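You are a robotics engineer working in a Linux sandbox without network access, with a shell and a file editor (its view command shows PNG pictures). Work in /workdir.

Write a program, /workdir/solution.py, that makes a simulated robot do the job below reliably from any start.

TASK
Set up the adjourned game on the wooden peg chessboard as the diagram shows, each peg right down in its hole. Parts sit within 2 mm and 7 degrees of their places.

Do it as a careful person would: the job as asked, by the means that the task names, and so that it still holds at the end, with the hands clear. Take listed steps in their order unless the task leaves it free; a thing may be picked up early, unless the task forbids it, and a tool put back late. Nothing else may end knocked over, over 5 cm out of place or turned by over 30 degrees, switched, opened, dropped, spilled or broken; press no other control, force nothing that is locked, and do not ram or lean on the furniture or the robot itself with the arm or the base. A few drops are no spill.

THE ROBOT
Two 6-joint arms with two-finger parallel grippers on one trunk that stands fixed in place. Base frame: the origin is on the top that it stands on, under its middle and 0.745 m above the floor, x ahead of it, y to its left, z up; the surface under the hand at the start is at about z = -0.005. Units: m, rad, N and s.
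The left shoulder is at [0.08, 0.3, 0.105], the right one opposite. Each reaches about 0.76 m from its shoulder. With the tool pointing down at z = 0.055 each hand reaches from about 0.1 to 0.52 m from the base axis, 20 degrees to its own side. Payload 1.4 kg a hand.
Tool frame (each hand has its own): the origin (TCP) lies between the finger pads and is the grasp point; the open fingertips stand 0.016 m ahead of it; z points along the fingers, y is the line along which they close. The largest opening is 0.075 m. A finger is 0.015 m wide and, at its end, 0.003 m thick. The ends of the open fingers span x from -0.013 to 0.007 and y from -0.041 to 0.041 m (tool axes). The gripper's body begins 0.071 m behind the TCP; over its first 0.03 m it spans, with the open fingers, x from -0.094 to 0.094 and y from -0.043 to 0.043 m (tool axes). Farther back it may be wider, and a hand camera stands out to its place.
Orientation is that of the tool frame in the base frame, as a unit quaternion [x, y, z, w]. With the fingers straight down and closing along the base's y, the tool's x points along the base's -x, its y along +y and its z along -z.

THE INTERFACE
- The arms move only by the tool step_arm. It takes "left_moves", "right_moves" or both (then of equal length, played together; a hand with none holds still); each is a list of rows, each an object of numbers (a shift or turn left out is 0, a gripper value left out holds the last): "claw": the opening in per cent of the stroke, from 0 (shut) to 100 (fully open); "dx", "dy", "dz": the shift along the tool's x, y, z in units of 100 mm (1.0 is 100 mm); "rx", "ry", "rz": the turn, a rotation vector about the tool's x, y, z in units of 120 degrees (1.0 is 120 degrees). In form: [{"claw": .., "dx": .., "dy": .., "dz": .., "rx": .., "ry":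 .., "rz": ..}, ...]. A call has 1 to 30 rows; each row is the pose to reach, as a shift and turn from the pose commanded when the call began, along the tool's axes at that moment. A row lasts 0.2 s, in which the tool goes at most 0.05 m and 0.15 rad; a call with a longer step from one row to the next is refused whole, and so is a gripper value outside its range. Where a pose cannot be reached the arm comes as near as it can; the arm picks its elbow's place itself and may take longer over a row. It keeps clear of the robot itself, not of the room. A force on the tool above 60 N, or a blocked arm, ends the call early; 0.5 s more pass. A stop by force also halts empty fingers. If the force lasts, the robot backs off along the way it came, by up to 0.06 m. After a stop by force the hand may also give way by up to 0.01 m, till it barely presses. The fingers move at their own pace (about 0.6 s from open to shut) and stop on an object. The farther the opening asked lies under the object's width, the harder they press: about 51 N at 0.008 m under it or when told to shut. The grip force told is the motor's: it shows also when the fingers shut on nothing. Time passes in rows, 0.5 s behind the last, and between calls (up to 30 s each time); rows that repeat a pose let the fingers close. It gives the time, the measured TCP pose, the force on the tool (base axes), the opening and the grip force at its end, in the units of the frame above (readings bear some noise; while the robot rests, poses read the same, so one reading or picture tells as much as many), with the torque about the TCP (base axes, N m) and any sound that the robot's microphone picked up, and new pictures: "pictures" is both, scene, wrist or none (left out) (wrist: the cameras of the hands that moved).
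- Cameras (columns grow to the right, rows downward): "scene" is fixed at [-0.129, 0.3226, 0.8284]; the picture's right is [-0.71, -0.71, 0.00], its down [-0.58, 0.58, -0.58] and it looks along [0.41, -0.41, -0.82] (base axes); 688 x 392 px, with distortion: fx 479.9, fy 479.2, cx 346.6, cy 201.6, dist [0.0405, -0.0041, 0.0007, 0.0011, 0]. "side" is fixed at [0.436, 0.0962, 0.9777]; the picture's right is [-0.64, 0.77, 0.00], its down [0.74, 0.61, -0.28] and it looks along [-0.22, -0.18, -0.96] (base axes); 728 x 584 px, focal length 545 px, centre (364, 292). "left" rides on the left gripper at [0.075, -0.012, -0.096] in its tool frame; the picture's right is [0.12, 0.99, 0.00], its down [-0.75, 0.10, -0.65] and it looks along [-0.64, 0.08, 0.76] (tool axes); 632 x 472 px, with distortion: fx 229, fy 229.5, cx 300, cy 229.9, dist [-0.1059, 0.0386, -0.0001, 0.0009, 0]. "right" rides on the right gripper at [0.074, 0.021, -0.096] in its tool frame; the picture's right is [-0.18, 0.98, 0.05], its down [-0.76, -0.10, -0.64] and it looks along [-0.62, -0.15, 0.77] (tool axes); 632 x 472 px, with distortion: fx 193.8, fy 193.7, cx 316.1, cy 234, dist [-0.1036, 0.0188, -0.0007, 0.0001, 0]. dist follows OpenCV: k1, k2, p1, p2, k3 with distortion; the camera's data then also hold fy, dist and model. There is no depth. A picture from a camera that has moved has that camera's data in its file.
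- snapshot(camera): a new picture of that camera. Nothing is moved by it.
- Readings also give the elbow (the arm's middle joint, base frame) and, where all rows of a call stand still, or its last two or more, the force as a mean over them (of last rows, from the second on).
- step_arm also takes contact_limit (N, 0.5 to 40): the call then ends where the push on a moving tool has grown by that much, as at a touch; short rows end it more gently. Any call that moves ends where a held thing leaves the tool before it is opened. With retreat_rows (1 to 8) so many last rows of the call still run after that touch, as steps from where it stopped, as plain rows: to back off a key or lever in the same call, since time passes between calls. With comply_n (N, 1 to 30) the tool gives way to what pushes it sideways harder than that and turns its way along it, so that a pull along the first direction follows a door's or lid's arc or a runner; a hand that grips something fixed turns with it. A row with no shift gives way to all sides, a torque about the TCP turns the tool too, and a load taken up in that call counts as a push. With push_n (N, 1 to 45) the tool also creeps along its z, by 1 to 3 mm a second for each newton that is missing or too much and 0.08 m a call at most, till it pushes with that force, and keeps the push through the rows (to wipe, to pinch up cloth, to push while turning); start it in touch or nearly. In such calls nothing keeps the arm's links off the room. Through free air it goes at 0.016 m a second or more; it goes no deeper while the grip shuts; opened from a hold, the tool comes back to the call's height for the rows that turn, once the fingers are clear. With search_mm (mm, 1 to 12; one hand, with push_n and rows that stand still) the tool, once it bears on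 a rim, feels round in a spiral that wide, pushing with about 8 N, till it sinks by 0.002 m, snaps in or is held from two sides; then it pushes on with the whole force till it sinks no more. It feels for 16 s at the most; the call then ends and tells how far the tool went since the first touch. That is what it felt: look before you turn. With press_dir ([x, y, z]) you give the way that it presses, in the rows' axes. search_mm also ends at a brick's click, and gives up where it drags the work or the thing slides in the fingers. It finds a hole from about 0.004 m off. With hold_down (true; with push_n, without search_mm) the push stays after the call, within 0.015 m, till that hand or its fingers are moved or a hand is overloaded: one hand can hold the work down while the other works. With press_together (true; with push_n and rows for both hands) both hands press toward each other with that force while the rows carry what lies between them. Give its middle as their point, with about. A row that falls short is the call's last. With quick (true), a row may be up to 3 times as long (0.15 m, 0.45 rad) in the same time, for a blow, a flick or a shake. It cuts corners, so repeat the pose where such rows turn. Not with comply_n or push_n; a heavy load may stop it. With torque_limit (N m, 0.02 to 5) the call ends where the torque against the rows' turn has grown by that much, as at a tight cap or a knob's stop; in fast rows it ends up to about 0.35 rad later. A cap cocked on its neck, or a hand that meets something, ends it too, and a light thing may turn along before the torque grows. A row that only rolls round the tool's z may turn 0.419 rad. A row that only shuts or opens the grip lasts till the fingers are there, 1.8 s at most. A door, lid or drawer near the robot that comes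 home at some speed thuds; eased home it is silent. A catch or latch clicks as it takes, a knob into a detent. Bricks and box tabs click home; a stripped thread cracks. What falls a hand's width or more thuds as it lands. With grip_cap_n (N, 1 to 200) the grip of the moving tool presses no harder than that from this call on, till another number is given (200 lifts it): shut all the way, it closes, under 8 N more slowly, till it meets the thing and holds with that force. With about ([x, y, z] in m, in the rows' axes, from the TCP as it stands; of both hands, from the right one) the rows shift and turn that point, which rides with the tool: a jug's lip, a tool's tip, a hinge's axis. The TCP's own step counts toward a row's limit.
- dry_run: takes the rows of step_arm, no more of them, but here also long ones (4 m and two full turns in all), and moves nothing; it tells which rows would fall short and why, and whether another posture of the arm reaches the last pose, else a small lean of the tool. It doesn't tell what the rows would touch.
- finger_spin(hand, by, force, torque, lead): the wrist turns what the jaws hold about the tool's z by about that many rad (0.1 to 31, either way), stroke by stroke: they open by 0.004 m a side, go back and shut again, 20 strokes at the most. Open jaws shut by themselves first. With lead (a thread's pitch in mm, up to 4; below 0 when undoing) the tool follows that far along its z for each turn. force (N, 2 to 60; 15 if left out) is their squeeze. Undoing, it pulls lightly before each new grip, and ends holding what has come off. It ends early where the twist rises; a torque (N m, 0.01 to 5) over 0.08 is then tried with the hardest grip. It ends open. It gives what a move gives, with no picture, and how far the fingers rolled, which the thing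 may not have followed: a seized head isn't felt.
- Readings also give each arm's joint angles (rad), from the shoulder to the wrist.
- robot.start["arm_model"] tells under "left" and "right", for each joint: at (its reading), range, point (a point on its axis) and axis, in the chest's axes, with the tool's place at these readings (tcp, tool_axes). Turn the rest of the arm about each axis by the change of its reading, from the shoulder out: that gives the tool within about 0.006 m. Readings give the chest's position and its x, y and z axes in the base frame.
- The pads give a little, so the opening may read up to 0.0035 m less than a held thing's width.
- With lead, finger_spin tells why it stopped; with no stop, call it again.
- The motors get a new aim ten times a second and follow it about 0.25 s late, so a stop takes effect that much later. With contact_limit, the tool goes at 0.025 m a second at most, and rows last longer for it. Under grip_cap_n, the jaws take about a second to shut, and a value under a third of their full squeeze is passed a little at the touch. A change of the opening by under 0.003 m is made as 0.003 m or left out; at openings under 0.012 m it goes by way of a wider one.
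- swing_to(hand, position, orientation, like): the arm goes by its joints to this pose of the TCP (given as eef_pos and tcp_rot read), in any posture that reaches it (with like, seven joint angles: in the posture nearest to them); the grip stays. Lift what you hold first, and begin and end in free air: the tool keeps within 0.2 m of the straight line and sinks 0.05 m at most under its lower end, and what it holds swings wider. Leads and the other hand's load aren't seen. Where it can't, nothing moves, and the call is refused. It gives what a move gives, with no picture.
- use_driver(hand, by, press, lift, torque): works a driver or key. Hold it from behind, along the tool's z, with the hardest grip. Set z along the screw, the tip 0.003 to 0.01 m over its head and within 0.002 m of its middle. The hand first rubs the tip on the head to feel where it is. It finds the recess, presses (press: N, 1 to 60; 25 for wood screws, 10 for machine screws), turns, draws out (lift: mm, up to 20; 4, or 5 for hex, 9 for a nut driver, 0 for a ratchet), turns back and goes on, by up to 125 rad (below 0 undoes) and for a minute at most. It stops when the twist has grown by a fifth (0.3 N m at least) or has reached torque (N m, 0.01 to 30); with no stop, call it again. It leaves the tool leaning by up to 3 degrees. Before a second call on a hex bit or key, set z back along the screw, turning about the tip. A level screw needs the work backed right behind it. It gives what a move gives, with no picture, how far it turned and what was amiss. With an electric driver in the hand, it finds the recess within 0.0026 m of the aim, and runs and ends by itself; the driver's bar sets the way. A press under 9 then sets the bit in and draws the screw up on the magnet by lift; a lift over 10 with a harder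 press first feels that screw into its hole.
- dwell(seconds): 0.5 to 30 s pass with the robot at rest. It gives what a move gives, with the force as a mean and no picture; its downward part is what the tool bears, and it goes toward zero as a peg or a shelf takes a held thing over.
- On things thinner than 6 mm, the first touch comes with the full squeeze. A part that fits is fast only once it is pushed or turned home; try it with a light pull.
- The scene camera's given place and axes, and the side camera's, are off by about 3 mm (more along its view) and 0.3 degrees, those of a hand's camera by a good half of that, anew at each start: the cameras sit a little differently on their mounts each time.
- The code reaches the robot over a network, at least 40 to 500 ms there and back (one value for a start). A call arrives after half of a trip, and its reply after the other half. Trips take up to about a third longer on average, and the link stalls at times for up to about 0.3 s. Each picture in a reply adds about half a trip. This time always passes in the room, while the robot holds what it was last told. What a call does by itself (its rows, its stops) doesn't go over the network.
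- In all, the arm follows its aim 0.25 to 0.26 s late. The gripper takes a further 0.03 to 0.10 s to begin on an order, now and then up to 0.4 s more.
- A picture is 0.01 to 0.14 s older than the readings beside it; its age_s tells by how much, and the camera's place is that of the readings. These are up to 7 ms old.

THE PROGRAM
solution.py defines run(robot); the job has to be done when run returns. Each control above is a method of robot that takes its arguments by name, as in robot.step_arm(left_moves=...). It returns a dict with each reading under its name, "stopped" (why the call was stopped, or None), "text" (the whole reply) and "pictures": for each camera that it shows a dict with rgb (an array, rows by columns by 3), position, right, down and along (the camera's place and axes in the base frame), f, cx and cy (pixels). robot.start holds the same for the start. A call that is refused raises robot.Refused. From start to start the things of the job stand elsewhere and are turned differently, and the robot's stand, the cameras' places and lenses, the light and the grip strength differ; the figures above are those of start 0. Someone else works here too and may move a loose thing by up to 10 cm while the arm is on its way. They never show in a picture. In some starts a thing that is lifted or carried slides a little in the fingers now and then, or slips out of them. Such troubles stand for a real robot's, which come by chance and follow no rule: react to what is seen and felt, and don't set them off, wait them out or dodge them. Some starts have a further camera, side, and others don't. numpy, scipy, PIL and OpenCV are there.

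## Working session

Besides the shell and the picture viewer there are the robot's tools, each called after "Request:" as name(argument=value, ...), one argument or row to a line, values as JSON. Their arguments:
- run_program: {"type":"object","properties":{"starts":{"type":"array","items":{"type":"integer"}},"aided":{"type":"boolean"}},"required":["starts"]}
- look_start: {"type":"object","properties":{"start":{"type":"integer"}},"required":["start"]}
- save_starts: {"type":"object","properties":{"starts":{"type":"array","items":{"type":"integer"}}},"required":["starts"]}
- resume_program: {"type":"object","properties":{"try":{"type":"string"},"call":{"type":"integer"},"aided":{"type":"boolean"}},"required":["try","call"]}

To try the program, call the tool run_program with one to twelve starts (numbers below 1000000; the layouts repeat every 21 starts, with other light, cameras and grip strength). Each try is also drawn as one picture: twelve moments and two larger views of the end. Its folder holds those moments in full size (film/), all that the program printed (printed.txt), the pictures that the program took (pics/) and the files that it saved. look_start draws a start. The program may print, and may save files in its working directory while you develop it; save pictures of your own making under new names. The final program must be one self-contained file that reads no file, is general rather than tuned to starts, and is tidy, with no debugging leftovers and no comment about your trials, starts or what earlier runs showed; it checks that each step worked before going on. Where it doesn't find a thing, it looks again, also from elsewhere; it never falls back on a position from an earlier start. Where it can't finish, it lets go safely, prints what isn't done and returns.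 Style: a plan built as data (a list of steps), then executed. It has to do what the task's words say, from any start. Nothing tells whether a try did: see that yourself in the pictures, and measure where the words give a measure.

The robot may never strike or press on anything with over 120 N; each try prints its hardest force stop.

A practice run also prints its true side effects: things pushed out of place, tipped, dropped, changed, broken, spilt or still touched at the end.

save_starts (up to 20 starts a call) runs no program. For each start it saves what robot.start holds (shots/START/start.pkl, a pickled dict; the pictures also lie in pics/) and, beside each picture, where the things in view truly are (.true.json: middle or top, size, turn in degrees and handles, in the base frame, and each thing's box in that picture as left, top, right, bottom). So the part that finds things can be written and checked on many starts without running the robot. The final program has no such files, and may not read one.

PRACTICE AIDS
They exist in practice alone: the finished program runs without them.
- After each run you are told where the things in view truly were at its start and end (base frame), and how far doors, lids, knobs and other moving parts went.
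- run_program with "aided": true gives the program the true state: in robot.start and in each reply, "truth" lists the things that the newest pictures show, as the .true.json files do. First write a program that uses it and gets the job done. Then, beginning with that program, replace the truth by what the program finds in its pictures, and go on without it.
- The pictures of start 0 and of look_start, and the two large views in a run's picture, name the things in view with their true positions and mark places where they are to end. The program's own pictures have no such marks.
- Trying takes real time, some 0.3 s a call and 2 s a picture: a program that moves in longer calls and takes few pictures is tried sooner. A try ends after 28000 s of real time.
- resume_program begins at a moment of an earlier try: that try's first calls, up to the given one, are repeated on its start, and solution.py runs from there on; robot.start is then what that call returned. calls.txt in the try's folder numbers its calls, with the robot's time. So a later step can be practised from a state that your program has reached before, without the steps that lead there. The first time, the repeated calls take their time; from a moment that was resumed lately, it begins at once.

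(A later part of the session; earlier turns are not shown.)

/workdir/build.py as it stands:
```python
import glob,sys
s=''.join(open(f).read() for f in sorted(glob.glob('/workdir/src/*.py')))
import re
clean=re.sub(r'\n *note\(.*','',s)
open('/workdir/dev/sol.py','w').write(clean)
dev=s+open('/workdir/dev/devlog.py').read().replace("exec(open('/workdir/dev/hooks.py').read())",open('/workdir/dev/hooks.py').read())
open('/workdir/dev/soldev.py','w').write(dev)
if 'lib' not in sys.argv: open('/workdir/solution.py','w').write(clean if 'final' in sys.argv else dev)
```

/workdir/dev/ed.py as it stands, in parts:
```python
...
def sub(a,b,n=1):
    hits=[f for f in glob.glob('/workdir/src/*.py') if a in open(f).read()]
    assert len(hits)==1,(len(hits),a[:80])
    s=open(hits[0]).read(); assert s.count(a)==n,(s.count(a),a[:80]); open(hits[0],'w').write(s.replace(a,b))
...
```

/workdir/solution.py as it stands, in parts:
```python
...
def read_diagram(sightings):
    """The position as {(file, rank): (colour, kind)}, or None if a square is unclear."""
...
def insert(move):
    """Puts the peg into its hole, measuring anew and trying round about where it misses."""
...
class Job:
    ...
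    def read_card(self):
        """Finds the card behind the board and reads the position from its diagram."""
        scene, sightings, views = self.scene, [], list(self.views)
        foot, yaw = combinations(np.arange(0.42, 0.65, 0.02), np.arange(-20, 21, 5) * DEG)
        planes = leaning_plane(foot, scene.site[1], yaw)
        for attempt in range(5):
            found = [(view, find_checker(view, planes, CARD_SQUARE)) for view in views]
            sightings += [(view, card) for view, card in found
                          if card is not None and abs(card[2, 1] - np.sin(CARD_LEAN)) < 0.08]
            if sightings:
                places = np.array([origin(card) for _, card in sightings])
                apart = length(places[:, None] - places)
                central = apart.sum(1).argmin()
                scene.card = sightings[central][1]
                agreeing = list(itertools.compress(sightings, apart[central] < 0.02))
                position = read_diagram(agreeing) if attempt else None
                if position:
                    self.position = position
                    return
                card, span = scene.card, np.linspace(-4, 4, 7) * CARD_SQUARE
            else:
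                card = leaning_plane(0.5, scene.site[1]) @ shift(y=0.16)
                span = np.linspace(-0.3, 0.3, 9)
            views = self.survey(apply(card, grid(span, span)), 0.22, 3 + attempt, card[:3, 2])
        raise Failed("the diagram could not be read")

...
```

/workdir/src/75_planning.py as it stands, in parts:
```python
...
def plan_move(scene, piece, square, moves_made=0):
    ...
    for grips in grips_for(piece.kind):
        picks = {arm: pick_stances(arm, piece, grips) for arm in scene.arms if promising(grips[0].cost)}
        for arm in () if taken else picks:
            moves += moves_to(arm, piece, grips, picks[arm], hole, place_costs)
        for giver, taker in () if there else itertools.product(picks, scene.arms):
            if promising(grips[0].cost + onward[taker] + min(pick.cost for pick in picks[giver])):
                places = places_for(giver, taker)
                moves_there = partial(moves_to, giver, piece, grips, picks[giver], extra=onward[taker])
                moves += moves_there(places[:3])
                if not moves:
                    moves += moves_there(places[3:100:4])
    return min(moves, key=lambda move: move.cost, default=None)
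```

```bash
cd /workdir; cat src/50_scene.py src/60_arm.py src/70_survey.py
```

```text
# ---------------------------------------------------------------- what is in the way

SAFE_HEIGHT = 0.07      # loose things on the table are lower than this
POLE = [Rod(-0.03 * Z, 0.01 * Z, 0.06), Rod(0 * Z, Z, 0.028)]
ARM_STANDS = [solid for base in ARM_BASE.values() for solid in (
    Box(shift(0.058, base[1], 0.02), (0.09, 0.22, 0.04)), Rod(base + 0.03 * Z, base + 0.1 * Z, 0.048))]
# About the zone round the robot that its controller keeps the hands out of.
KEEP_CLEAR = [Rod(-0.03 * Z, 0.006 * Z, 0.069), POLE[1]] + [solid for base in ARM_BASE.values() for solid in (
    Box(shift(*base[:2], 0.058), (0.078, 0.236, 0.1)), Rod(base, base + (0.01, 0, 0.105), 0.05))]


def leaning_plane(foot_x, foot_y=0.0, yaw=0.0):
    """Frame of a card's face that leans away from the robot, its origin on the table."""
    return shift(foot_x, foot_y) @ turn(Z, yaw - np.pi / 2) @ turn(X, CARD_LEAN)


class Scene:
    """What is known of the table."""

    def __init__(self):
        self.site = vec(0.31, 0, 0)     # the middle of the work area: where the board was first seen
        self.board = None
        self.card = None
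        self.trays = []
        self.pieces = []
        self.seen_free = []             # points where pieces were found
        self.arms = []
        self.anchored = False

    def anchor(self):
        """Fits the board's place and both arms' calibration together."""
        arms = [arm for arm in self.arms if arm.sightings]
        misfits = [arm.misfit() for arm in arms]

        def split(values):
            return shift(*values[:2]) @ turn(Z, values[2]), values[3:].reshape(len(arms), -1)

        def errors(values):
            world_shift, terms = split(values)
            return np.concatenate([f(row, world_shift) for f, row in zip(misfits, terms)])

        start = np.concatenate([np.zeros(3)] + [arm.terms for arm in arms])
        world_shift, terms = split(least_squares(errors, start, x_scale="jac", max_nfev=20).x)
        self.board = world_shift @ self.board
        self.site = origin(self.board)
        for arm, row in zip(arms, terms):
            arm.terms = row
            arm.sightings = [(*sighting[:3], self.board) for sighting in arm.sightings]

    def hole(self, square):
        """The frame of a piece that sits right down on a (file, rank) square."""
        file, rank = square
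        return self.board @ shift((file - 3.5) * SQUARE, (rank - 3.5) * SQUARE, -PEG)

    def seated(self, square):
        """The piece that sits right down in the square's hole, or None."""
        return next((piece for piece in self.pieces if piece.axis[2] > np.cos(7 * DEG)
                     and length(origin(piece.frame) - origin(self.hole(square))) < 0.003), None)

    def board_points(self):
        span = np.linspace(-0.11, 0.11, 7)
        return apply(self.board, grid(span, span))

    def on_board(self, piece):
        return (abs(apply(inv(self.board), piece.middle)[:2]) < BOARD_SIZE[:2] / 2).all()

    def move_board(self, board):
        """Takes a new pose for the board; the pieces on it go along."""
        for piece in filter(self.on_board, self.pieces):
            piece.frame = board @ inv(self.board) @ piece.frame
        self.board = board

    def blocks(self):
        return self.trays + ([] if self.board is None else [Box(self.board, BOARD_SIZE)])

    def surface(self, points):
        """Height of what a piece would rest on at these points."""
        return np.max([block.size[2] * (block.distance(points * [1, 1, 0] + 0.005 * Z) < 0)
                       for block in self.blocks()], 0)

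    def footing(self, piece):
        """1 for a piece that rests on something, less the more it floats or is sunk in."""
        corners = np.vstack(PARTS[piece.kind])
        points = apply(piece.frame, corners)
        gaps = np.min([block.distance(points) for block in self.blocks()], 0)
        in_hole = piece.upright & (corners[:, 2] < PEG) & (gaps < 0)
        gap = np.minimum(np.where(in_hole, 0, gaps), points[:, 2]).min()
        return 1 / np.hypot(1, (gap / 0.006) ** 2)

    def in_sight(self, eye, points):
        clear = np.ones(points.shape[:-1], bool)
        low = points[..., 2] < BOARD_SIZE[2]
        for block in self.blocks():
            clear[low] &= block.entry(eye, points[low]) > 1
        return clear

    def overlapped(self, eye, points, piece):
        """Whether points of a piece are in one line of sight with any other piece."""
        others = [other.spheres() for other in self.pieces if 0.002 < other.distance(piece.middle) < 0.09]
        if not others:
            return np.zeros(len(points), bool)
        centres, radii = (np.concatenate(column) for column in zip(*others))
        along = unit(points - eye) @ (centres - eye).T
        return (length(centres - eye) ** 2 - along ** 2 < radii ** 2).any(1)

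    def connectors(self):
        """The parts that stand in the foam tray."""
        return [Box(tray.frame @ shift(z=0.02), tray.size + (-0.02, -0.024, 0.02))
                for tray in self.trays if tray.size is FOAM_SIZE]

    def card_box(self):
        return Box(self.card @ shift(0.058, -0.01, 0.002), (0.43, 0.33, 0.05))

    def side_card(self, edge=-np.inf):
        """Where a second card may lean, to the left of the diagram and of y = edge."""
        return Box(leaning_plane(0.445, max(edge, self.site[1] + 0.29) + 2), (4, 4, 1))

    def surroundings(self, known_free):
        """The robot's own stand, the card, and bounds for what lies beyond the work area.

        The bounds give way to the points in known_free and to those where pieces were seen.
        """
        x, y, _ = np.transpose([[0.42, -0.39, 0], [0.42, 0.45, 0], self.site + (0.11, -0.38, 0),
                                *self.seen_free, *known_free])
        solids = POLE + ARM_STANDS + self.connectors() + [
            Box(shift(0, y.min() - 0.04) @ turn(X, -np.pi / 2), (4, 4, 1)),
            Box(shift(0, y.max() + 0.04) @ turn(X, np.pi / 2), (4, 4, 1)),
            Box(shift(-0.23, self.site[1] - 0.61, 0.19), (1, 0.5, 0.13))]       # the window sill
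        far = x.max() + 0.015
        if self.card is None:
            return solids + [Box(leaning_plane(far), (4, 4, 1))]
        return solids + [self.card_box(), self.side_card(y[x > 0.425].max(initial=-1) + 0.06),
                         Box(leaning_plane(max(far, self.card[0, 3] - 0.06)), (4, 4, 1))]

    def clearance(self, arm, q, opening, held=None, floor=0, ignore=None, known_free=(), alone=False):
        """The arm's least gap to anything in each posture; if alone, with the other arm at rest."""
        solids = self.surroundings(known_free) + self.blocks() + [Box(shift(z=floor), (4, 4, 1))]
        solids += [piece for piece in self.pieces if piece is not ignore]
        solids += arm.other.rods(arm.other.rest if alone else arm.other.q)
        return arm.gaps(q, opening, held, solids)


# ---------------------------------------------------------------- an arm

# Expected size of each calibration term: joint offsets, backlash, base pose, camera mount.
TERM_SPREAD = np.repeat([0.05, 0.003, 0.02, 0.005, 0.004, 0.003], [6, 6, 3, 3, 3, 3])
REST = np.array([0.0, -0.3, 1.75, 1.5, 0.0, 0.0])
FINGER_LEVELS = np.array([16, 12, 8, 3, -3, -10, -18, -27, -36, -45, -55]) * MM


def backlash(terms, lead):
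    """How far the joints are from their readings when the command is ahead by lead."""
    return terms[6:12] * np.tanh(lead / 0.003)


class Arm:
    """Moves one arm in the world frame and keeps its calibration up to date."""

    def __init__(self, robot, hand, scene):
        self.robot, self.hand, self.scene = robot, hand, scene
        self.stand = pose(position=ARM_BASE[hand])
        self.terms = np.zeros(len(TERM_SPREAD))
        self.sightings = []
        self.held = None        # a Piece whose frame is given in the tool's frame
        self.barred = []        # postures at which a try has failed
        self.random = np.random.default_rng(0)
        self.rest = REST
        self.take_readings(robot.start)
        self.aim = self.q
        self.send_to(self.q)
        picture = self.call("snapshot", camera=hand)["pictures"][hand]
        self.lens = Lens(picture)
        self.given_mount = inv(self.stand @ forward(self.q)[0]) @ camera_pose(picture)

    # Where the arm is.

    def tool_at(self, q, lead=0.0, terms=None):
        terms = self.terms if terms is None else terms
        return self.stand @ nudge(terms[12:18]) @ forward(q + terms[:6] + backlash(terms, lead))[0]

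    def joints_at(self, q):
        return apply(self.stand @ nudge(self.terms[12:18]), forward(q + self.terms[:6])[1])

    def solve(self, tool):
        return inverse(inv(self.stand @ nudge(self.terms[12:18])) @ tool) - self.terms[:6]

    def solve_leaning(self, tool):
        """Like solve, but lets the fingers lean outward as far as the wrist needs."""
        across = np.cross(unit((origin(tool) - origin(self.stand)) * [1, 1, 0]), Z)
        leans = turn(across, np.arange(0, 50, 2) * DEG)[:, :3, :3]
        q = self.solve(pose(leans @ tool[:3, :3], origin(tool)))
        return q[np.argmax(np.minimum(joint_margin(q * [0, 1, 1, 1, 0, 0]), 0.02))]

    @property
    def other(self):
        return next(arm for arm in self.scene.arms if arm is not self)

    @property
    def tool(self):
        return self.tool_at(self.q, self.aim - self.q)

    @property
    def mount(self):
        return self.given_mount @ nudge(self.terms[18:])

    def hand_spheres(self, opening, held):
        finger = finger_points(opening, FINGER_LEVELS, 0.004)
        groups = [(finger, np.zeros(len(finger))), (finger * [1, -1, 1], np.zeros(len(finger))),
                  (HAND_BODY[:, :3], HAND_BODY[:, 3]), (apply(self.mount, [-0.01 * Z]), [0.024])]
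        if held is not None:
            groups.append(held.spheres())
        return tuple(np.concatenate(column) for column in zip(*groups))

    def gaps(self, q, opening, held, solids):
        """Least gap, up to 3 cm, from forearm, hand and load to the solids and the upper arm."""
        q = np.reshape(q, (-1, 6))
        centres, radii = self.hand_spheres(opening, held)
        hand = apply(self.tool_at(q), centres)
        shoulder, elbow, wrist, _ = np.moveaxis(self.joints_at(q)[:, None], 2, 0)
        gap = (Rod(shoulder, elbow, 0.038).distance(hand) - radii).min(1, initial=0.03)
        points = np.concatenate([hand, *np.linspace(elbow, wrist, 6)], 1)
        radii = np.append(radii, np.full(6, 0.04))
        cells = np.append(np.floor(centres / 0.04) @ [1, 32, 1024], 0.5 + np.arange(6) // 2)
        for cell in np.unique(cells) if len(q) else ():
            group, radius = points[:, cells == cell], radii[cells == cell]
            middle = group.mean(1)
            bound = (length(group[0] - middle[0]) + radius).max()
            for solid in solids:
                near = solid.distance(middle) - bound < gap
                if near.any():
                    gap[near] = np.minimum(gap[near], (solid.distance(group[near]) - radius).min(1))
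        return gap

    def rods(self, q):
        """The arm as an obstacle to the other one."""
        shoulder, elbow, pitch, wrist = self.joints_at(q)
        body, tips, camera = apply(self.tool_at(q), [(-0.044, 0, -0.07), (-0.015, 0, -0.01),
                                                     origin(self.mount)])
        return [Rod(shoulder, elbow, 0.045), Rod(elbow, pitch, 0.045), Rod(pitch, wrist, 0.055),
                Rod(wrist, body, 0.065), Rod(body, tips, 0.035), Rod(body, camera, 0.03)]

    def free_picture(self, opening, gripper=np.eye(4)):
        """1 where a gripper at this pose in the tool's frame leaves the picture free, else 0."""
        covered = np.zeros(self.lens.shape, np.uint8)
        parts = [finger_points(opening, np.linspace(*span, 4), 0.02) * [1, side, 1]
                 for span in zip(FINGER[:, 0], FINGER[1:, 0]) for side in (1, -1)]
        parts += [vec(*combinations([-0.094, 0.009], [-0.05, 0, 0.05], [-0.055, -0.09])),
                  vec(*combinations([-0.044, -0.014], [-0.032, 0.032], [-0.09, -0.16]))]
        for part in parts:
            fill_hull(covered, self.lens.pixels(apply(inv(self.mount) @ gripper, part)))
        covered[[0, -1], :] = covered[:, [0, -1]] = 1
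        return 1 - cv2.dilate(covered, np.ones((3, 3), np.uint8))

    def misfit(self):
        """A function of the terms and a shift of the world that rates all board sightings."""
        q, lead, seen, known = (np.array(column) for column in zip(*self.sightings))
        under_tool = apply(inv(known), origin(self.tool_at(q))[:, None])[:, 0]
        probe = shift(*np.clip(under_tool[:, :2], -0.08, 0.08).T)
        seen, known = seen @ probe, known @ probe
        spread = 0.004 * length(origin(seen))[:, None]

        def errors(terms, world_shift=np.eye(4)):
            error = inv(world_shift @ known) @ self.tool_at(q, lead, terms) @ self.given_mount \
                @ nudge(terms[18:]) @ seen
            error = np.hstack([origin(error) / spread, rotation_vector(error) / 0.003])
            return np.append(error / (1 + length(error)[:, None] ** 2 / 25) ** 0.35,
                             terms / TERM_SPREAD)

        return errors

    def scatter(self):
        """How badly the second worst board sighting fits the calibration."""
        errors = self.misfit()(self.terms)[:-len(self.terms)] if len(self.sightings) > 1 else np.zeros(12)
        return np.sort(length(errors.reshape(-1, 6)))[-2]

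    def look(self):
        """Takes a picture; where the board shows, it updates the calibration or the board's pose."""
        view = View(self, self.call("snapshot", camera=self.hand)["pictures"][self.hand])
        self.q, known, trusted = view.q, self.scene.board, self.scene.anchored and len(self.sightings) >= 4
        board = sight_board(view, known, trusted)
        if board is None:
            return view
        view.board_in_camera = inv(view.pose) @ board
        if known is None or trusted and view.shows_moved(known, board):
            self.scene.move_board(levelled_board(board))
        self.sightings.append((view.q, view.lead, view.board_in_camera, self.scene.board))
        if self.scene.anchored:
            self.terms = least_squares(self.misfit(), self.terms, x_scale=TERM_SPREAD, max_nfev=8).x
        else:
            self.scene.anchor()
        view.refresh()
        return view

    # Motion.

    def call(self, control, **arguments):
        try:
            return getattr(self.robot, control)(**arguments)
        except self.robot.Refused as refusal:
            raise Failed(f"{control} was refused: {refusal}") from refusal

    def take_readings(self, reply):
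        rotation = Rotation.from_quat(reply[f"{self.hand}_tcp_rot"]).as_matrix()
        self.q = inverse(inv(self.stand) @ pose(rotation, reply[f"{self.hand}_eef_pos"]))
        self.opening = reply[f"{self.hand}_grip_width"]
        self.motor_angles = reply[f"{self.hand}_joint angles"]

    def send_to(self, q):
        """Commands a nearby posture outright, so that rows have a known pose to start from."""
        q = np.clip(q, JOINT_MIN, JOINT_MAX)
        tool = self.stand @ forward(q)[0]
        with suppress(self.robot.Refused):      # close to the other arm, the last command stands
            self.finish(q, self.robot.swing_to(
                hand=self.hand, position=origin(tool).tolist(), like=list(self.motor_angles),
                orientation=Rotation.from_matrix(tool[:3, :3]).as_quat().tolist()))

    def finish(self, aim, reply):
        self.take_readings(reply)
        held_back = "out of reach" in reply["text"]
        self.aim = self.q if reply["stopped"] or held_back else aim
        if self.held and self.opening < 0.002:
            lost, self.held = self.held, None
            raise Failed(f"the {lost} slipped from the fingers")
        if reply["stopped"]:
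            raise Failed(reply["stopped"])
        if held_back:
            raise OutOfReach(f"the {self.hand} hand came too near the robot")

    def rows(self, postures, opening=None):
        steps = inv(forward(self.aim)[0]) @ forward(postures)[0]
        values = np.hstack([origin(steps) / 0.1, rotation_vector(steps) / (120 * DEG)])
        rows = [dict(zip(("dx", "dy", "dz", "rx", "ry", "rz"), row)) for row in values.tolist()]
        if opening is not None:
            rows[0]["claw"] = float(100 * opening / STROKE)
        return {f"{self.hand}_moves": rows}

    def play(self, postures, opening=None, **options):
        """Goes through the postures, one row each."""
        postures = np.clip(postures, JOINT_MIN, JOINT_MAX)
        for batch in np.array_split(postures, -(-len(postures) // 30)):
            self.finish(batch[-1], self.call("step_arm", **self.rows(batch, opening), **options))

    def set_opening(self, opening, **options):
        self.play([self.aim] * 2, opening, **options)

    def between(self, *postures):
        """Rows along straight lines in joint space."""
        rows = []
        for start, end in zip(postures, postures[1:]):
            tools = forward(np.linspace(start, end, 9))[0]
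            steps = inv(tools[:-1]) @ tools[1:]
            count = max(8 * length(origin(steps)).max() / 0.025, abs(end - start).max() / 0.12,
                        8 * length(rotation_vector(steps)).max() / 0.13)
            rows.extend(np.linspace(start, end, int(count) + 2)[1:])
        return np.array(rows)

    def line(self, target, step=0.008):
        """Moves the tool straight to a pose, each joint sent ahead by what friction holds back."""
        start = self.tool
        move = inv(start) @ target
        move = np.append(rotation_vector(move), origin(move))
        count = 1 + int(max(length(move[:3]) / 0.08, length(move[3:]) / step))
        path = np.array([self.solve_leaning(start @ nudge(move * (k + 1) / count)) for k in range(count)])
        way, lead = path[-1] - self.solve(start), (self.aim - self.q) / DEAD_BAND
        ahead = np.sign(way) * np.clip(np.sign(way) * lead, 0.8, 1.6)
        lead = DEAD_BAND * np.where(abs(way) > 0.0007, ahead, np.clip(lead, -0.5, 0.5))
        postures = [self.aim, *(path + lead - backlash(self.terms, lead))]
        self.play(self.between(*postures))
        if abs(self.aim - self.q).max() > 0.12:
            self.play(self.between(self.aim, *postures[-2::-1]))
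            raise Failed(f"the {self.hand} hand met something")

    def settle(self, target, tolerance, back=Z):
        """Closes in on a pose from the side back, anew until the tool is in line with it.

        tolerance holds along the tool's x and y, and for stopping short.
        """
        aim = target
        for attempt in range(6):
            for distance in [0.012] * (attempt > 0) + [0.006, 0]:
                self.line(pose(position=distance * back) @ aim)
            miss = origin(self.tool) - origin(target)
            short = miss @ back
            miss -= short * back
            share = length(np.append(miss @ target[:3, :2], max(short, 0)) / tolerance)
            if share < 1 + attempt / 4:
                return
            aim = pose(position=-0.35 * miss - np.clip(short, 0, 0.002) * back) @ aim
        if length(miss) > 0.004 or short > 0.004:
            raise Failed(f"the {self.hand} hand is held off its way")

    def choose_rest(self):
        """Swivels the resting posture away from the other arm as far as there is room."""
        postures = REST + np.outer(np.linspace(0.75, 0, 6) * np.sign(self.stand[1, 3]), np.eye(6)[0])
        self.rest = postures[np.minimum(self.scene.clearance(self, postures, STROKE, alone=True), 0.025).argmax()]

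    def raised(self, tool):
        """The pose straight above from which the hand and its load pass over everything."""
        centres, radii = self.hand_spheres(self.opening, self.held)
        return shift(z=max(0, SAFE_HEIGHT + 0.02 - (apply(tool, centres)[:, 2] - radii).min())) @ tool

    def rise(self):
        self.line(self.raised(self.tool), 0.012)

    def go_above(self, tool, opening=None):
        """Goes over a pose and makes sure that the controller will let the hand down to it."""
        self.barred.append(self.solve(tool))
        self.travel(self.solve_leaning(self.raised(tool)), opening)
        way = np.linspace(self.aim, self.solve(shift(z=-0.008) @ tool), 5)[1:]
        if "fall short" in self.call("dry_run", **self.rows(way))["text"]:
            raise OutOfReach(f"the {self.hand} hand would come too near the robot")
        self.barred.pop()

    def travel(self, goal, opening=None):
        """Goes to a posture through free air, by a detour where the straight way is blocked."""
        start = self.aim
        ends = [tip for tip in origin(self.tool_at(np.array([start, goal]))) if tip[2] < 0.17]

        def gaps(postures):
            return self.scene.clearance(self, postures, max(self.opening, opening or 0), self.held,
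                                        SAFE_HEIGHT - 0.01, known_free=ends)

        needed = min(0.012, gaps([start, goal]).min() - 0.002)
        blend = self.random.uniform(0, 1, (400, 6))
        detours = start + blend * (goal - start) + self.random.normal(0, 0.3, blend.shape)
        detours = np.vstack([np.clip(detours, JOINT_MIN + 0.03, JOINT_MAX - 0.03), REST, self.rest])
        detours = detours[np.argsort(length(detours - start) + length(detours - goal))]

        def routes():
            yield []
            free = detours[gaps(detours) > 0.025]
            yield from ([detour] for detour in free[:40])
            yield from ([a, REST, b] for a, b in zip(free[:20], free[::-1]))

        for route in routes():
            rows = self.between(start, *route, goal)
            if gaps(rows).min() >= needed:
                self.play(rows, opening)
                self.send_to(goal)
                if (abs(self.aim - self.q) > 3 * DEAD_BAND + 0.02).any():
                    self.send_to(self.q)
                    raise Failed(f"the {self.hand} arm did not get where it was sent")
                return
        raise OutOfReach(f"no free way for the {self.hand} arm")


# ---------------------------------------------------------------- choosing viewpoints

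def viewing_postures(arm, count=1500):
    """Random postures in free air from which the camera looks down or ahead."""
    q = arm.random.uniform([-1.7, -0.3, 0.8, 0.2, -1.0, -2.0], [1.7, 0.9, 2.2, 1.5, 1.0, 2.0],
                           (12 * count, 6))
    tool = arm.tool_at(q)
    x, y, z = origin(tool).T
    q = q[(x > 0.08) & (z > 0.1) & (z < 0.34) & (tool[:, 2, 2] < -0.3)][:2 * count]
    margin = 0.012 if len(arm.sightings) > 2 else 0.029
    return q[arm.scene.clearance(arm, q, STROKE, arm.held, SAFE_HEIGHT, alone=True) > margin][:count]


def choose_views(arms, points, normal, distance, count, enough=0.0):
    """Postures that together show the points from about this distance and from several sides.

    Fewer than count are chosen once a further view would add less than enough per point.
    """
    points = np.reshape(points, (-1, 3))
    owners, postures, quality, directions = [], [], [], []
    for arm in arms:
        q = viewing_postures(arm)
        camera = arm.tool_at(q) @ arm.mount
        free = cv2.erode(arm.free_picture(STROKE), np.ones((25, 25), np.uint8))
        sight = origin(camera)[:, None] - points
        facing = np.clip((unit(sight) @ normal - 0.4) / 0.3, 0, 1)
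        nearness = np.minimum(distance * np.sqrt(arm.lens.focal[0] / 230) / length(sight), 1) ** 3
        owners += [arm] * len(q)
        postures.extend(q)
        quality.extend(arm.lens.shows(apply(inv(camera), points), free) * facing * nearness)
        directions.extend(unit(sight).astype(np.float32))
    quality, directions = np.array(quality), np.array(directions)
    gain, chosen = quality.copy(), []
    for _ in range(count):
        best = gain.sum(1).argmax()
        if gain[best].mean() <= enough:
            break
        chosen.append((owners[best], postures[best]))
        alike = np.clip(1 - length(directions - directions[best]) / 0.6, 0, 1)
        gain *= 1 - quality[best] ** 0.5 * (0.45 + 0.55 * alike)
    return sorted(chosen, key=lambda choice: (choice[0].hand, choice[1][5]))
```

```bash
cd /workdir; cat src/75_planning.py src/80_handling.py
```

```text
# ---------------------------------------------------------------- planning a move

# Heights (mm) at which a piece is taken: by the body, and by the head where it is to swing.
GRIP_HEIGHTS = {"pawn": (30, 32), "rook": (37, 40), "knight": (33, 37), "bishop": (35, 41),
                "queen": (41, 51), "king": (43, 53)}
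# Points (x, z in mm) of the pads that may meet it, each with a cost for being near their edge.
PAD_POINTS = [(-1, 7, 0), (-2.5, 9.5, 0.7), (2, 11, 2), (-4.5, 11, 2), (2.5, 12.5, 6), (-4, 12.5, 6)]
GRIP_WIDTH = 0.014
SWING_COST, STOPOVER_COST = 3, 10
TURNS = np.arange(-180, 180, 10) * DEG      # of a piece about its axis when it is put down


@dataclass
class Grip:
    """How the fingers hold a piece.

    A slant below zero has the peg toward the hand's camera. spin turns the hand round the
    piece's axis, and a twist of a quarter turn has the fingers close along that axis.
    """
    height: float
    slant: float
    pad: np.ndarray
    cost: float = 0.0
    swings: bool = False
    width: float = GRIP_WIDTH
    spin: float = 0.0
    twist: float = 0.0

    @property
    def tool(self):
        """The tool's pose in the piece's frame."""
        return shift(z=self.height) @ turn(Z, self.spin) @ DOWN @ turn(X, self.twist) \
            @ turn(Y, self.slant) @ pose(position=-self.pad)


def grips_for(kind):
    """Lists of grips of one width each: by body or head, then by the foot, then end to end."""
    body, head = GRIP_HEIGHTS[kind]
    pads = [(vec(x, 0, z) * MM, cost) for x, z, cost in PAD_POINTS]
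    usual = [Grip(height * MM, slant * DEG, pad, cost + (height == head and slant > -40),
                  height == head and slant <= -40 and pad[0] < -0.002)
             for height in (body, head) for pad, cost in pads for slant in range(-120, 101, 10)]
    if kind == "knight":        # by the cheeks, or by nose and mane
        for spins, width, cost in (((0, 180), 0.01, 0), ((90, 270), 0.019, 8)):
            yield [replace(grip, spin=spin * DEG, width=width, cost=grip.cost + cost / (1 + 3 * grip.swings))
                   for grip in usual for spin in spins]
    else:
        yield usual
    yield [Grip(0.0115, way * slant * DEG, pad, cost + 5, width=0.02)
           for pad, cost in pads[:4] for slant in range(60, 121, 10) for way in (1, -1)]
    yield [Grip(HEIGHT[kind] / 2, 0, pad, cost + 7, width=HEIGHT[kind], twist=way * twist * DEG)
           for pad, cost in pads[:4] for twist in range(80, 101, 5) for way in (1, -1)]


def pose_costs(arm, piece, tools, width):
    """The cost of having the hand at each pose, and the opening that it has best there."""
    q = arm.solve(tools)
    margin = np.minimum(joint_margin(q), joint_margin(arm.solve(shift(z=0.025) @ tools)) + 0.02)
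    costs, openings = np.full(len(tools), np.inf), np.zeros(len(tools))
    usable = np.flatnonzero((margin > 0.04) & (tools[:, 2, 2] < -0.7) & (abs(tools[:, 2, 1]) < 0.45))
    reach = length(origin(tools) - origin(arm.stand))
    base = (np.maximum(0.15 - margin, 0) / 0.08) ** 2 + (np.maximum(reach - 0.35, 0) / 0.12) ** 2 \
        + ((tools[:, 2, 0] + 0.15) / 0.35) ** 2 + (tools[:, 2, 1] / 0.2) ** 2
    for solids, scale in (KEEP_CLEAR + arm.other.rods(arm.other.rest), 0.009), ([arm.scene.side_card()], 0.018):
        base[usable] += ((0.03 - arm.gaps(q[usable], width + 0.01, None, solids)) / scale) ** 2
    for posture in arm.barred:
        base += 12 * np.exp(-(length(q - posture) / 0.35) ** 2
                            - (length(origin(tools) - origin(arm.tool_at(posture))) / 0.03) ** 2)

    def gaps(poses, opening):
        return arm.scene.clearance(arm, arm.solve(poses), opening, ignore=piece, alone=True)

    for play in (0.007, 0.004, 0.002, 0.001):
        opening = min(width + 2 * play, STROKE)
        gap = gaps(shift(z=0.006) @ tools[usable], opening)
        tight = gap < 0.0055
        gap[tight] -= gaps(tools[usable[tight]], opening) < -0.001
        cost = base[usable] + ((0.007 - np.minimum(gap, play)) / 0.002) ** 2
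        better = (gap > -0.001) & (cost < costs[usable])
        costs[usable[better]], openings[usable[better]] = cost[better], opening
        usable = usable[gap < play * 0.6]
    return costs, openings


@dataclass
class Stance:
    """A pose of the hand at which a piece is taken or let go, and the piece's frame there."""
    cost: float
    tool: np.ndarray
    opening: float
    frame: np.ndarray


def best_stances(arm, piece, frames, holds, width=GRIP_WIDTH, extra=0.0):
    """For each hold (the tool in the piece's frame), the best stance among the piece's frames."""
    tools = frames @ np.array(holds)[:, None]
    costs, openings = (column.reshape(len(holds), -1)
                       for column in pose_costs(arm, piece, tools.reshape(-1, 4, 4), width))
    costs += extra
    return [Stance(costs[best], tools[best], openings[best], frames[best[1]])
            for best in enumerate(costs.argmin(1))]


def pick_stances(arm, piece, grips):
    holds, width = [grip.tool for grip in grips], grips[0].width
    if piece.kind == "knight" and width < 0.02:
        return best_stances(arm, piece, piece.frame @ turn(Z, vec(0, -8, 8) * DEG), holds, width, (0, 1, 1))
    frames = frame_along(piece.axis, origin(piece.frame)) @ turn(Z, np.arange(0, 360, 6) * DEG)
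    return best_stances(arm, piece, frames, holds, width)


def put_stances(arm, piece, places, holds, width=GRIP_WIDTH, place_costs=0.0):
    frames = places[:, None] @ turn(Z, TURNS)
    # A hand that leans far gives way sideways when it presses on a peg.
    lean = np.maximum(abs(np.array(holds)[:, 2, :1] + 0.05) - 0.4, 0) * (places[0, 2, 2] > 0.9)
    return best_stances(arm, piece, frames.reshape(-1, 4, 4), holds, width, place_costs + 200 * lean ** 2)


def uncrowded(points, solids, room):
    """Which of the points have this much room, and a cost for each that has little more."""
    gap = np.min([solid.distance(points) for solid in solids] + [np.ones(len(points))], 0)
    return gap > room, 6 * np.maximum(1.5 - gap[gap > room] / room, 0)


def free_spots(scene, pieces):
    """Points of the table where a piece can lie, and how crowded each is."""
    points = grid(np.arange(0.13, 0.45, 0.02), scene.site[1] + np.arange(-0.32, 0.3, 0.02), 0.0085)
    points = points.reshape(-1, 3)
    free, crowding = uncrowded(points, pieces + scene.blocks() + scene.surroundings([]), 0.04)
    return points[free], crowding


def free_holes(scene, pieces):
    """Holes of the board where a piece can stand, and how crowded each is."""
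    places = scene.hole(combinations(range(8), range(8)))
    free, crowding = uncrowded(origin(places) + 0.03 * Z, pieces, 0.022)
    return places[free], crowding


def stopovers(scene, piece, giver, taker):
    """Free places where one arm can leave a piece and the next can take it up, the best first."""
    head, pad = GRIP_HEIGHTS[piece.kind][1] * MM, vec(-2.5, 0, 9.5) * MM
    others = [other for other in scene.pieces if other is not piece]
    if piece.upright:
        (places, costs), slants = free_holes(scene, others + [piece]), (-20, -20)
    else:
        spots, crowding = free_spots(scene, others)
        places = pose(position=spots)[:, None] @ turn(Z, np.arange(0, 360, 30) * DEG) \
            @ turn(X, 94 * DEG) @ shift(z=-0.03)
        places, costs, slants = places.reshape(-1, 4, 4), np.repeat(crowding, 12), (90, -90)
    for arm, slant in zip((giver, taker), slants):
        tools = places[:, None] @ turn(Z, np.arange(0, 360, 30) * DEG) @ Grip(head, slant * DEG, pad).tool
        costs += pose_costs(arm, piece, tools.reshape(-1, 4, 4), GRIP_WIDTH)[0].reshape(-1, 12).min(1)
    return places[[k for k in np.argsort(costs) if np.isfinite(costs[k])]]


@dataclass
class Move:
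    """One arm takes a piece, perhaps has it swung to another slant, and puts it at one of places."""
    cost: float
    arm: Arm
    piece: Piece
    grip: Grip
    pick: Stance
    swing_to: float | None
    places: np.ndarray
    place_costs: np.ndarray
    put: Stance | None = None

    def __post_init__(self):
        self.board = self.arm.scene.board
        self.into_hole = self.places[0, 2, 2] > 0.9


def moves_to(arm, piece, grips, picks, places, place_costs=0.0, extra=0.0):
    """Every way for an arm to bring the piece to one of the places."""
    ways = [(grip, pick, None) for grip, pick in zip(grips, picks) if np.isfinite(pick.cost)]
    if not ways or not len(places):
        return []
    grip, pick, _ = min(ways, key=lambda way: (not way[0].swings, 3 * way[0].cost + way[1].cost))
    ways += [(grip, pick, slant * DEG) for slant in (-25, -15, -5) if grip.swings]
    holds = [(grip if slant is None else replace(grip, slant=slant)).tool for grip, _, slant in ways]
    puts = put_stances(arm, piece, places, holds, grip.width, place_costs)
    swing_cost = SWING_COST + 2 * grip.cost     # a poor grip is worse when it is a light one
    return [Move(extra + grip.cost + pick.cost + put.cost + swing_cost * (slant is not None),
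                 arm, piece, grip, pick, slant, places, place_costs)
            for (grip, pick, slant), put in zip(ways, puts) if np.isfinite(put.cost)]


def plan_move(scene, piece, square, moves_made=0):
    """The best move that brings a piece to its square, or to a stopover on the way; else None.

    A knight is to face the h file, as in the diagram; where that takes a second move, it is
    first set down in its hole turned.
    """
    hole, there = scene.hole(square)[None], scene.seated(square) is piece
    centres, radii = replace(piece, frame=hole[0]).spheres()
    taken = any((other.distance(centres) < radii).any() for other in scene.pieces if other is not piece)
    if taken and not scene.on_board(piece):
        return None
    place_costs = np.where((TURNS != 0) & (piece.kind == "knight"), np.inf if there else 4 + 2.5 * abs(TURNS), 0)
    hanging = Grip(GRIP_HEIGHTS[piece.kind][1] * MM, -20 * DEG, 0.01 * Z).tool
    onward = {arm: STOPOVER_COST * (1 + moves_made / 2) + put_stances(arm, piece, hole, [hanging])[0].cost
              for arm in scene.arms}
    places_for, moves = cache(partial(stopovers, scene, piece)), []

    def promising(cost):
        return cost < min((move.cost for move in moves), default=np.inf)

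    for grips in grips_for(piece.kind):
        picks = {arm: pick_stances(arm, piece, grips) for arm in scene.arms if promising(grips[0].cost)}
        for arm in () if taken else picks:
            moves += moves_to(arm, piece, grips, picks[arm], hole, place_costs)
        for giver, taker in () if there else itertools.product(picks, scene.arms):
            if promising(grips[0].cost + onward[taker] + min(pick.cost for pick in picks[giver])):
                places = places_for(giver, taker)
                moves_there = partial(moves_to, giver, piece, grips, picks[giver], extra=onward[taker])
                moves = moves + moves_there(places[:3]) or moves_there(places[3:100:4])
    return min(moves, key=lambda move: move.cost, default=None)


# ---------------------------------------------------------------- handling a piece

SWING_GRIP, FIRM_GRIP = 9, 35       # N
EMPTY = 0.006                       # fingers closer than this hold no piece properly
SEEN = 0.2                          # the least score of a piece that counts as seen
LAYING_GAP = 0.004                  # room for the fingertips under a piece that is to be laid down
# Rounds of offsets (mm, toward the camera and across) at which the peg tries for its hole.
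HOLE_SEARCH = [[(0, 0)], [(0, 0)], [(0, 0), (3.5, 0), (-3.5, 0)], [(2, 3), (-2, 3), (-2, -3), (2, -3)]]


def look_at(arm, piece):
    """The piece as a new picture shows it, moved only along the surface under it."""
    return fit_piece(piece, [arm.look()], arm.scene, LEVEL, about=pose(position=piece.middle), slack=1e-4)


def pick_up(move):
    """Looks at the piece from just above, closes the fingers on it and lifts it."""
    arm, piece, tool, planned = move.arm, move.piece, move.pick.tool, move.piece.frame
    back = unit(Z - tool[2, 1] * tool[:3, 1])
    top = max(piece.at(HEIGHT[piece.kind])[2], piece.at(move.grip.height)[2] + 0.014)
    entry = pose(position=back * (top - tool[2, 3] + FINGER_TIP + 0.004))
    arm.go_above(tool, move.pick.opening)
    arm.line(shift(z=0.015) @ entry @ tool, 0.012)
    seen = look_at(arm, piece)
    note("pick", piece, seen)
    if seen.score < max(SEEN, 0.45 * piece.score) or length(seen.middle - piece.middle) > 0.008:
        raise Failed(f"the {piece} does not show where it was")
    tool = seen.frame @ inv(planned) @ tool
    play = (move.pick.opening - move.grip.width) / 2
    arm.settle(entry @ tool, (0.0012, max(0.0005, play / 4), 0.004), back)
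    arm.settle(tool, (0.0018, max(0.0015, play / 3), 0.002), back)
    miss = origin(inv(arm.tool) @ tool)
    if max(length(miss[:2]), miss[2]) > 0.0045:
        raise Failed(f"the fingers stopped {length(miss) / MM:.0f} mm off the {piece}")
    arm.set_opening(0, grip_cap_n=FIRM_GRIP if move.swing_to is None else SWING_GRIP)
    note("grip", miss / MM, round(arm.opening / MM, 1))
    if arm.opening < EMPTY:
        arm.set_opening(move.pick.opening)
        raise Failed(f"the fingers missed the {piece}")
    arm.scene.pieces.remove(piece)
    arm.held = replace(seen, frame=shift(miss[0], 0, miss[2]) @ inv(move.grip.tool))
    arm.line(shift(z=0.02) @ arm.tool)
    arm.rise()


def fit_held(move, view, spread, leans=(0,), turns=(0,), across=(0,), along=(0,)):
    """The held piece's best fit, tried turned about the tool's x and y and shifted along its x and z."""
    held, tool = move.arm.held, move.arm.tool
    pivot = pose(position=held.at(move.grip.height))
    starts = [tool @ pivot @ nudge(six) for six in itertools.product(leans, turns, [0], across, [0], along)]
    fits = [fit_piece(held.moved(start @ inv(pivot)), [view], move.arm.scene, spread, about=start, slack=1e-4)
            for start in starts]
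    return max(fits, key=lambda fit: fit.score).moved(inv(tool))


def measure_held(move):
    """Looks how the piece sits in the fingers; it may have slid or turned."""
    view, leans = move.arm.look(), vec(0, -7, 7) * DEG
    seen = fit_held(move, view, PINCHED, leans, across=(0, -0.004, 0.004))
    if seen.score < 0.4:
        turned = fit_held(move, view, PINCHED, leans, np.arange(-32, 33, 8) * DEG, along=(0, 0.008))
        seen = turned if turned.score > seen.score + 0.12 else seen
    note("held", move.arm, seen)
    if seen.score > SEEN / 2:
        move.arm.held = seen
    return view


def measure_pivot(move, turns=(0,)):
    """Looks how far a push on its peg has turned the piece in the fingers."""
    seen = fit_held(move, move.arm.look(), PIVOTING, turns=turns)
    note("pivot", move.arm, seen)
    if seen.score > SEEN:
        move.arm.held = seen


def measure_slant(move, turns):
    """Looks with the other hand's camera by about which of turns the piece has swung."""
    holder, shifts = move.arm, (0, -0.005, 0.005)
    view = holder.other.look()
    view.free *= holder.other.free_picture(holder.opening, inv(view.tool) @ holder.tool)
    seen = fit_held(move, view, SLIDING, turns=turns, across=shifts, along=shifts)
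    note("side", move.arm, seen)
    holder.held = seen if seen.score > SEEN else fit_held(move, holder.look(), SLIDING, turns=turns)


def slant_of(held):
    return np.arctan2(held.axis[0], -held.axis[2])


def swing(move):
    """Turns the piece peg down in the fingers by pushing its foot with the other hand."""
    holder, pusher = move.arm, move.arm.other
    side = np.sign(holder.stand[1, 3])
    facing = turn(Y, -135 * DEG) @ turn(X, -90 * DEG * side) @ shift(-FINGER_FRONT, 0, -0.004)

    def beside_foot(angle, gap):
        held = holder.held
        pivot = held.at(move.grip.height)
        lever = held.at(0.004 + move.grip.height / 4) + gap * np.cross(held.axis, Y) - pivot
        return holder.tool @ pose(position=pivot + apply(turn(Y, angle), lever)) @ facing

    holder.travel(holder.solve(shift(0.25, 0, 0.19) @ turn(Z, -17 * DEG * side) @ DOWN
                               @ turn(Y, -10 * DEG) @ turn(X, 48 * DEG * side)))
    measure_held(move)
    pusher.travel(pusher.solve(beside_foot(0, 0.024) @ shift(z=-0.06)), 0)
    for attempt in range(3):
        angle, lag = slant_of(holder.held) - move.swing_to, np.zeros(3)
        if angle > -12 * DEG:
            break
        try:
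            pusher.line(beside_foot(0, 0.024) @ shift(z=-0.035))
            pusher.line(beside_foot(0, 0.024))
            for share in (0.1, 0.4, 0.7, 1, 1):
                target = beside_foot(share * (angle - attempt * 8 * DEG), 0.009)
                pusher.line(pose(position=lag) @ target, 0.003)
                lag = np.clip(lag + 0.7 * origin(target - pusher.tool), -0.02, 0.02)
            note("pushed", lag / MM, origin(target - pusher.tool) / MM)
            pusher.line(beside_foot(angle, 0.028))
        finally:
            pusher.line(pusher.tool @ shift(z=-0.06))
        measure_slant(move, np.arange(0, angle - 20 * DEG, -12 * DEG))
    holder.set_opening(0, grip_cap_n=FIRM_GRIP)
    pusher.travel(pusher.rest)


def carry(move):
    """Brings the piece over the best of the move's places, following the board if that has moved.

    Where the piece is held so that its own hole is out of reach, another one serves as a stopover.
    """
    arm, scene, unseen = move.arm, move.arm.scene, move.into_hole
    for _ in range(6):
        board = scene.board
        places = (board @ inv(move.board) if move.into_hole else shift(z=LAYING_GAP)) @ move.places
        move.put, = put_stances(arm, None, places, [inv(arm.held.frame)], arm.opening + 0.002, move.place_costs)
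        if not np.isfinite(move.put.cost):
            if move.into_hole:
                move.places, crowding = free_holes(scene, scene.pieces)
                move.board, move.place_costs = board, np.repeat(crowding, len(TURNS))
            continue
        try:
            arm.go_above(move.put.tool)
        except OutOfReach:
            continue
        axis = arm.held.axis
        if move.into_hole and measure_held(move).board_in_camera is None and unseen:
            unseen = False
            for _, q in choose_views([arm], scene.board_points(), Z, 0.2, 1):
                arm.travel(q)
                arm.look()
        elif scene.board is board and length(arm.held.axis - axis) < 8 * DEG:
            return
    raise Failed(f"the {arm.held} cannot be put down as it is held")


def lower(arm, tool, lowest):
    """Lowers the hand past a pose until the piece bears on something."""
    depth = -np.inf
    for goal in np.arange(0.003, lowest, 0.003):
        arm.line(shift(z=-goal) @ tool, 0.004)
        before, depth = depth, tool[2, 3] - arm.tool[2, 3]
        if depth < min(goal - 0.003, before + 0.001):
            return
    raise Failed(f"the {arm.held} met no bottom")


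def sight_seat(move):
    """Hovers over the hole and returns the frame that the piece is to have in it."""
    arm, board = move.arm, move.arm.scene.board
    arm.line(shift(z=0.028) @ move.put.tool, 0.012)
    view = measure_held(move)
    here = arm.scene.board if view.board_in_camera is None else view.pose @ view.board_in_camera
    if board_shift(board, here) > 0.008:
        raise Failed("the board has moved")
    return here @ inv(board) @ move.put.frame


def feel_board(arm, seat):
    """Sets the peg on the board beside its hole, which tells how far from the camera the piece is."""
    tool = shift(z=PEG + 0.006) @ seat @ inv(arm.held.frame)
    sight = arm.held.at(PEG) - origin(arm.mount)
    sides = pose(position=np.outer([0.008, -0.008], unit(np.cross(tool[:3, :3] @ sight, Z)))) @ tool
    tool = sides[arm.scene.clearance(arm, arm.solve(sides), arm.opening).argmax()]
    arm.line(shift(z=0.005) @ tool)
    lower(arm, tool, 0.028)
    height = arm.held.moved(arm.tool).at(0)[2] - seat[2, 3] - PEG
    arm.held = arm.held.moved(pose(position=-height * sight / (arm.tool[2, :3] @ sight)))
    note("felt", round(height / MM, 1))
    arm.line(shift(z=0.008) @ arm.tool)


def try_hole(arm, seat, offset):
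    """Lowers the peg at this offset from its hole and presses on; returns whether it went home."""
    tool = shift(z=PEG) @ seat @ inv(arm.held.frame)
    tool = pose(position=apply(turn(Z, heading(tool[:3, 0])), vec(*offset, 0) * MM)) @ tool
    arm.settle(shift(z=0.003) @ tool, (0.0008, 0.0008, np.inf))
    lower(arm, tool, PEG + 0.013)
    ways = [origin(tool - arm.tool)]
    note("down", offset, -ways[0] / MM)
    if ways[0][2] > 0.003 + length(ways[0][:2]):
        arm.line(shift(z=-PEG - 0.007) @ tool, 0.004)
        ways.append(origin(tool - arm.tool))
        note("press", -ways[1] / MM)
    if any(way[2] - length(way[:2]) / 2 > PEG - 0.0028 for way in ways):    # a piece that tips goes aside
        return True
    arm.line(shift(z=ways[-1][2] + 0.009) @ arm.tool)
    return False


def insert(move):
    """Puts the peg into its hole, measuring anew and trying round about where it misses."""
    arm = move.arm
    for offsets in HOLE_SEARCH:
        seat = sight_seat(move)
        feel_board(arm, seat)
        measure_pivot(move)
        if any(try_hole(arm, seat, offset) for offset in offsets):
            return
        measure_pivot(move, np.arange(-14, 15, 7) * DEG)
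        arm.rise()
        carry(move)
    raise Failed(f"the peg of the {arm.held} did not find its hole")


def lay(move):
    """Lowers the piece onto the table."""
    move.arm.line(shift(z=0.012) @ move.put.tool, 0.012)
    move.arm.line(shift(z=-0.002 - LAYING_GAP) @ move.put.tool, 0.004)
    move.put.frame = shift(z=-LAYING_GAP) @ move.put.frame


def release(arm, opening):
    arm.line(arm.tool)      # takes the push off
    arm.held = None
    arm.set_opening(opening)
    arm.line(shift(z=0.02) @ arm.tool)
    arm.rise()


def let_go(move):
    """Opens the fingers and draws back."""
    move.piece = replace(move.piece, frame=move.put.frame)
    move.arm.scene.pieces.append(move.piece)
    release(move.arm, move.put.opening)


def check_seat(move):
    """Looks whether the piece has stayed in its hole."""
    seen = look_at(move.arm, move.piece)
    note("put", move.piece, seen)
    if length(seen.middle - move.piece.middle) > min(0.004, 0.03 * seen.score - 0.002):
        raise Failed(f"the {move.piece} does not show where it was put")


def set_down(arm):
    """Lowers the held piece onto what is under it, however it hangs, and lets go."""
    centres, radii = arm.hand_spheres(arm.opening, arm.held)
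    points = apply(arm.tool, centres)
    arm.line(shift(z=(arm.scene.surface(points) + radii - points[:, 2]).max()) @ arm.tool)
    release(arm, min(arm.opening + 0.016, STROKE))


def set_aside(arm):
    """Sets the held piece down on a free part of the table."""
    askew = (slant_of(arm.held) + np.pi / 4) % (np.pi / 2) - np.pi / 4
    attitude = DOWN @ turn(Y, np.clip(askew, -25 * DEG, 20 * DEG))
    centres, radii = arm.hand_spheres(arm.opening, arm.held)
    spots, crowding = free_spots(arm.scene, arm.scene.pieces)
    tools = shift(*spots[:, :2].T, (radii - apply(attitude, centres)[:, 2]).max())[:, None] \
        @ turn(Z, np.arange(0, 360, 30) * DEG) @ attitude
    tools = tools.reshape(-1, 4, 4)
    costs = pose_costs(arm, None, tools, arm.opening)[0].reshape(-1, 12)
    costs += (crowding + np.minimum(costs, 12).mean(1))[:, None]    # room to take it up from any side
    if not np.isfinite(costs).any():
        raise OutOfReach(f"there is no free place for the {arm.held}")
    arm.go_above(tools[costs.argmin()])
    arm.line(shift(z=0.015) @ tools[costs.argmin()])
    set_down(arm)


def actions(move):
    """The steps of a move, each a function of the move."""
    turning = [] if move.swing_to is None else [swing]
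    placing = [insert, let_go, check_seat] if move.into_hole else [lay, let_go]
    return [pick_up, *turning, carry, *placing]
```

```bash
cd /workdir; cat dev/ed.py; cat dev/hooks.py; ls runs | tail -5
python - <<'E'
import sys; sys.path.insert(0,'dev')
from ed import *
sub("""                moves = moves + moves_there(places[:3]) or moves_there(places[3:100:4])
""","""                moves += moves_there(places[:3])
                if not moves:
                    moves += moves_there(places[3:100:4])
""")
sub("""                self.position = attempt and read_diagram(agreeing) or {}
                if self.position:
                    return
""","""                position = read_diagram(agreeing) if attempt else None
                if position:
                    self.position = position
                    return
""")
E
python build.py; python -c "import ast;ast.parse(open('solution.py').read())"; grep -n "moves_there" src/75_planning.py; df -h /workdir | tail -1
```

```text
import glob
def sub(a,b,n=1):
    hits=[f for f in glob.glob('/workdir/src/*.py') if a in open(f).read()]
    assert len(hits)==1,(len(hits),a[:80])
    s=open(hits[0]).read(); assert s.count(a)==n,(s.count(a),a[:80]); open(hits[0],'w').write(s.replace(a,b))
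def span(a,z,b):
    "replace from a up to (not including) z; z None = to the end of the file"
    hits=[f for f in glob.glob('/workdir/src/*.py') if a in open(f).read()]
    assert len(hits)==1,(len(hits),a[:80])
    s=open(hits[0]).read(); assert s.count(a)==1,a; i=s.index(a); j=len(s) if z is None else s.index(z,i+1); open(hits[0],'w').write(s[:i]+b+s[j:])
_MAXT, _MAXF = 3600, 5
023_start116
023_start119
023_start120
023_start122
023_start124
219:                moves_there = partial(moves_to, giver, piece, grips, picks[giver], extra=onward[taker])
220:                moves += moves_there(places[:3])
222:                    moves += moves_there(places[3:100:4])
/dev/vda        252G  7.0G   75G   9% /
```

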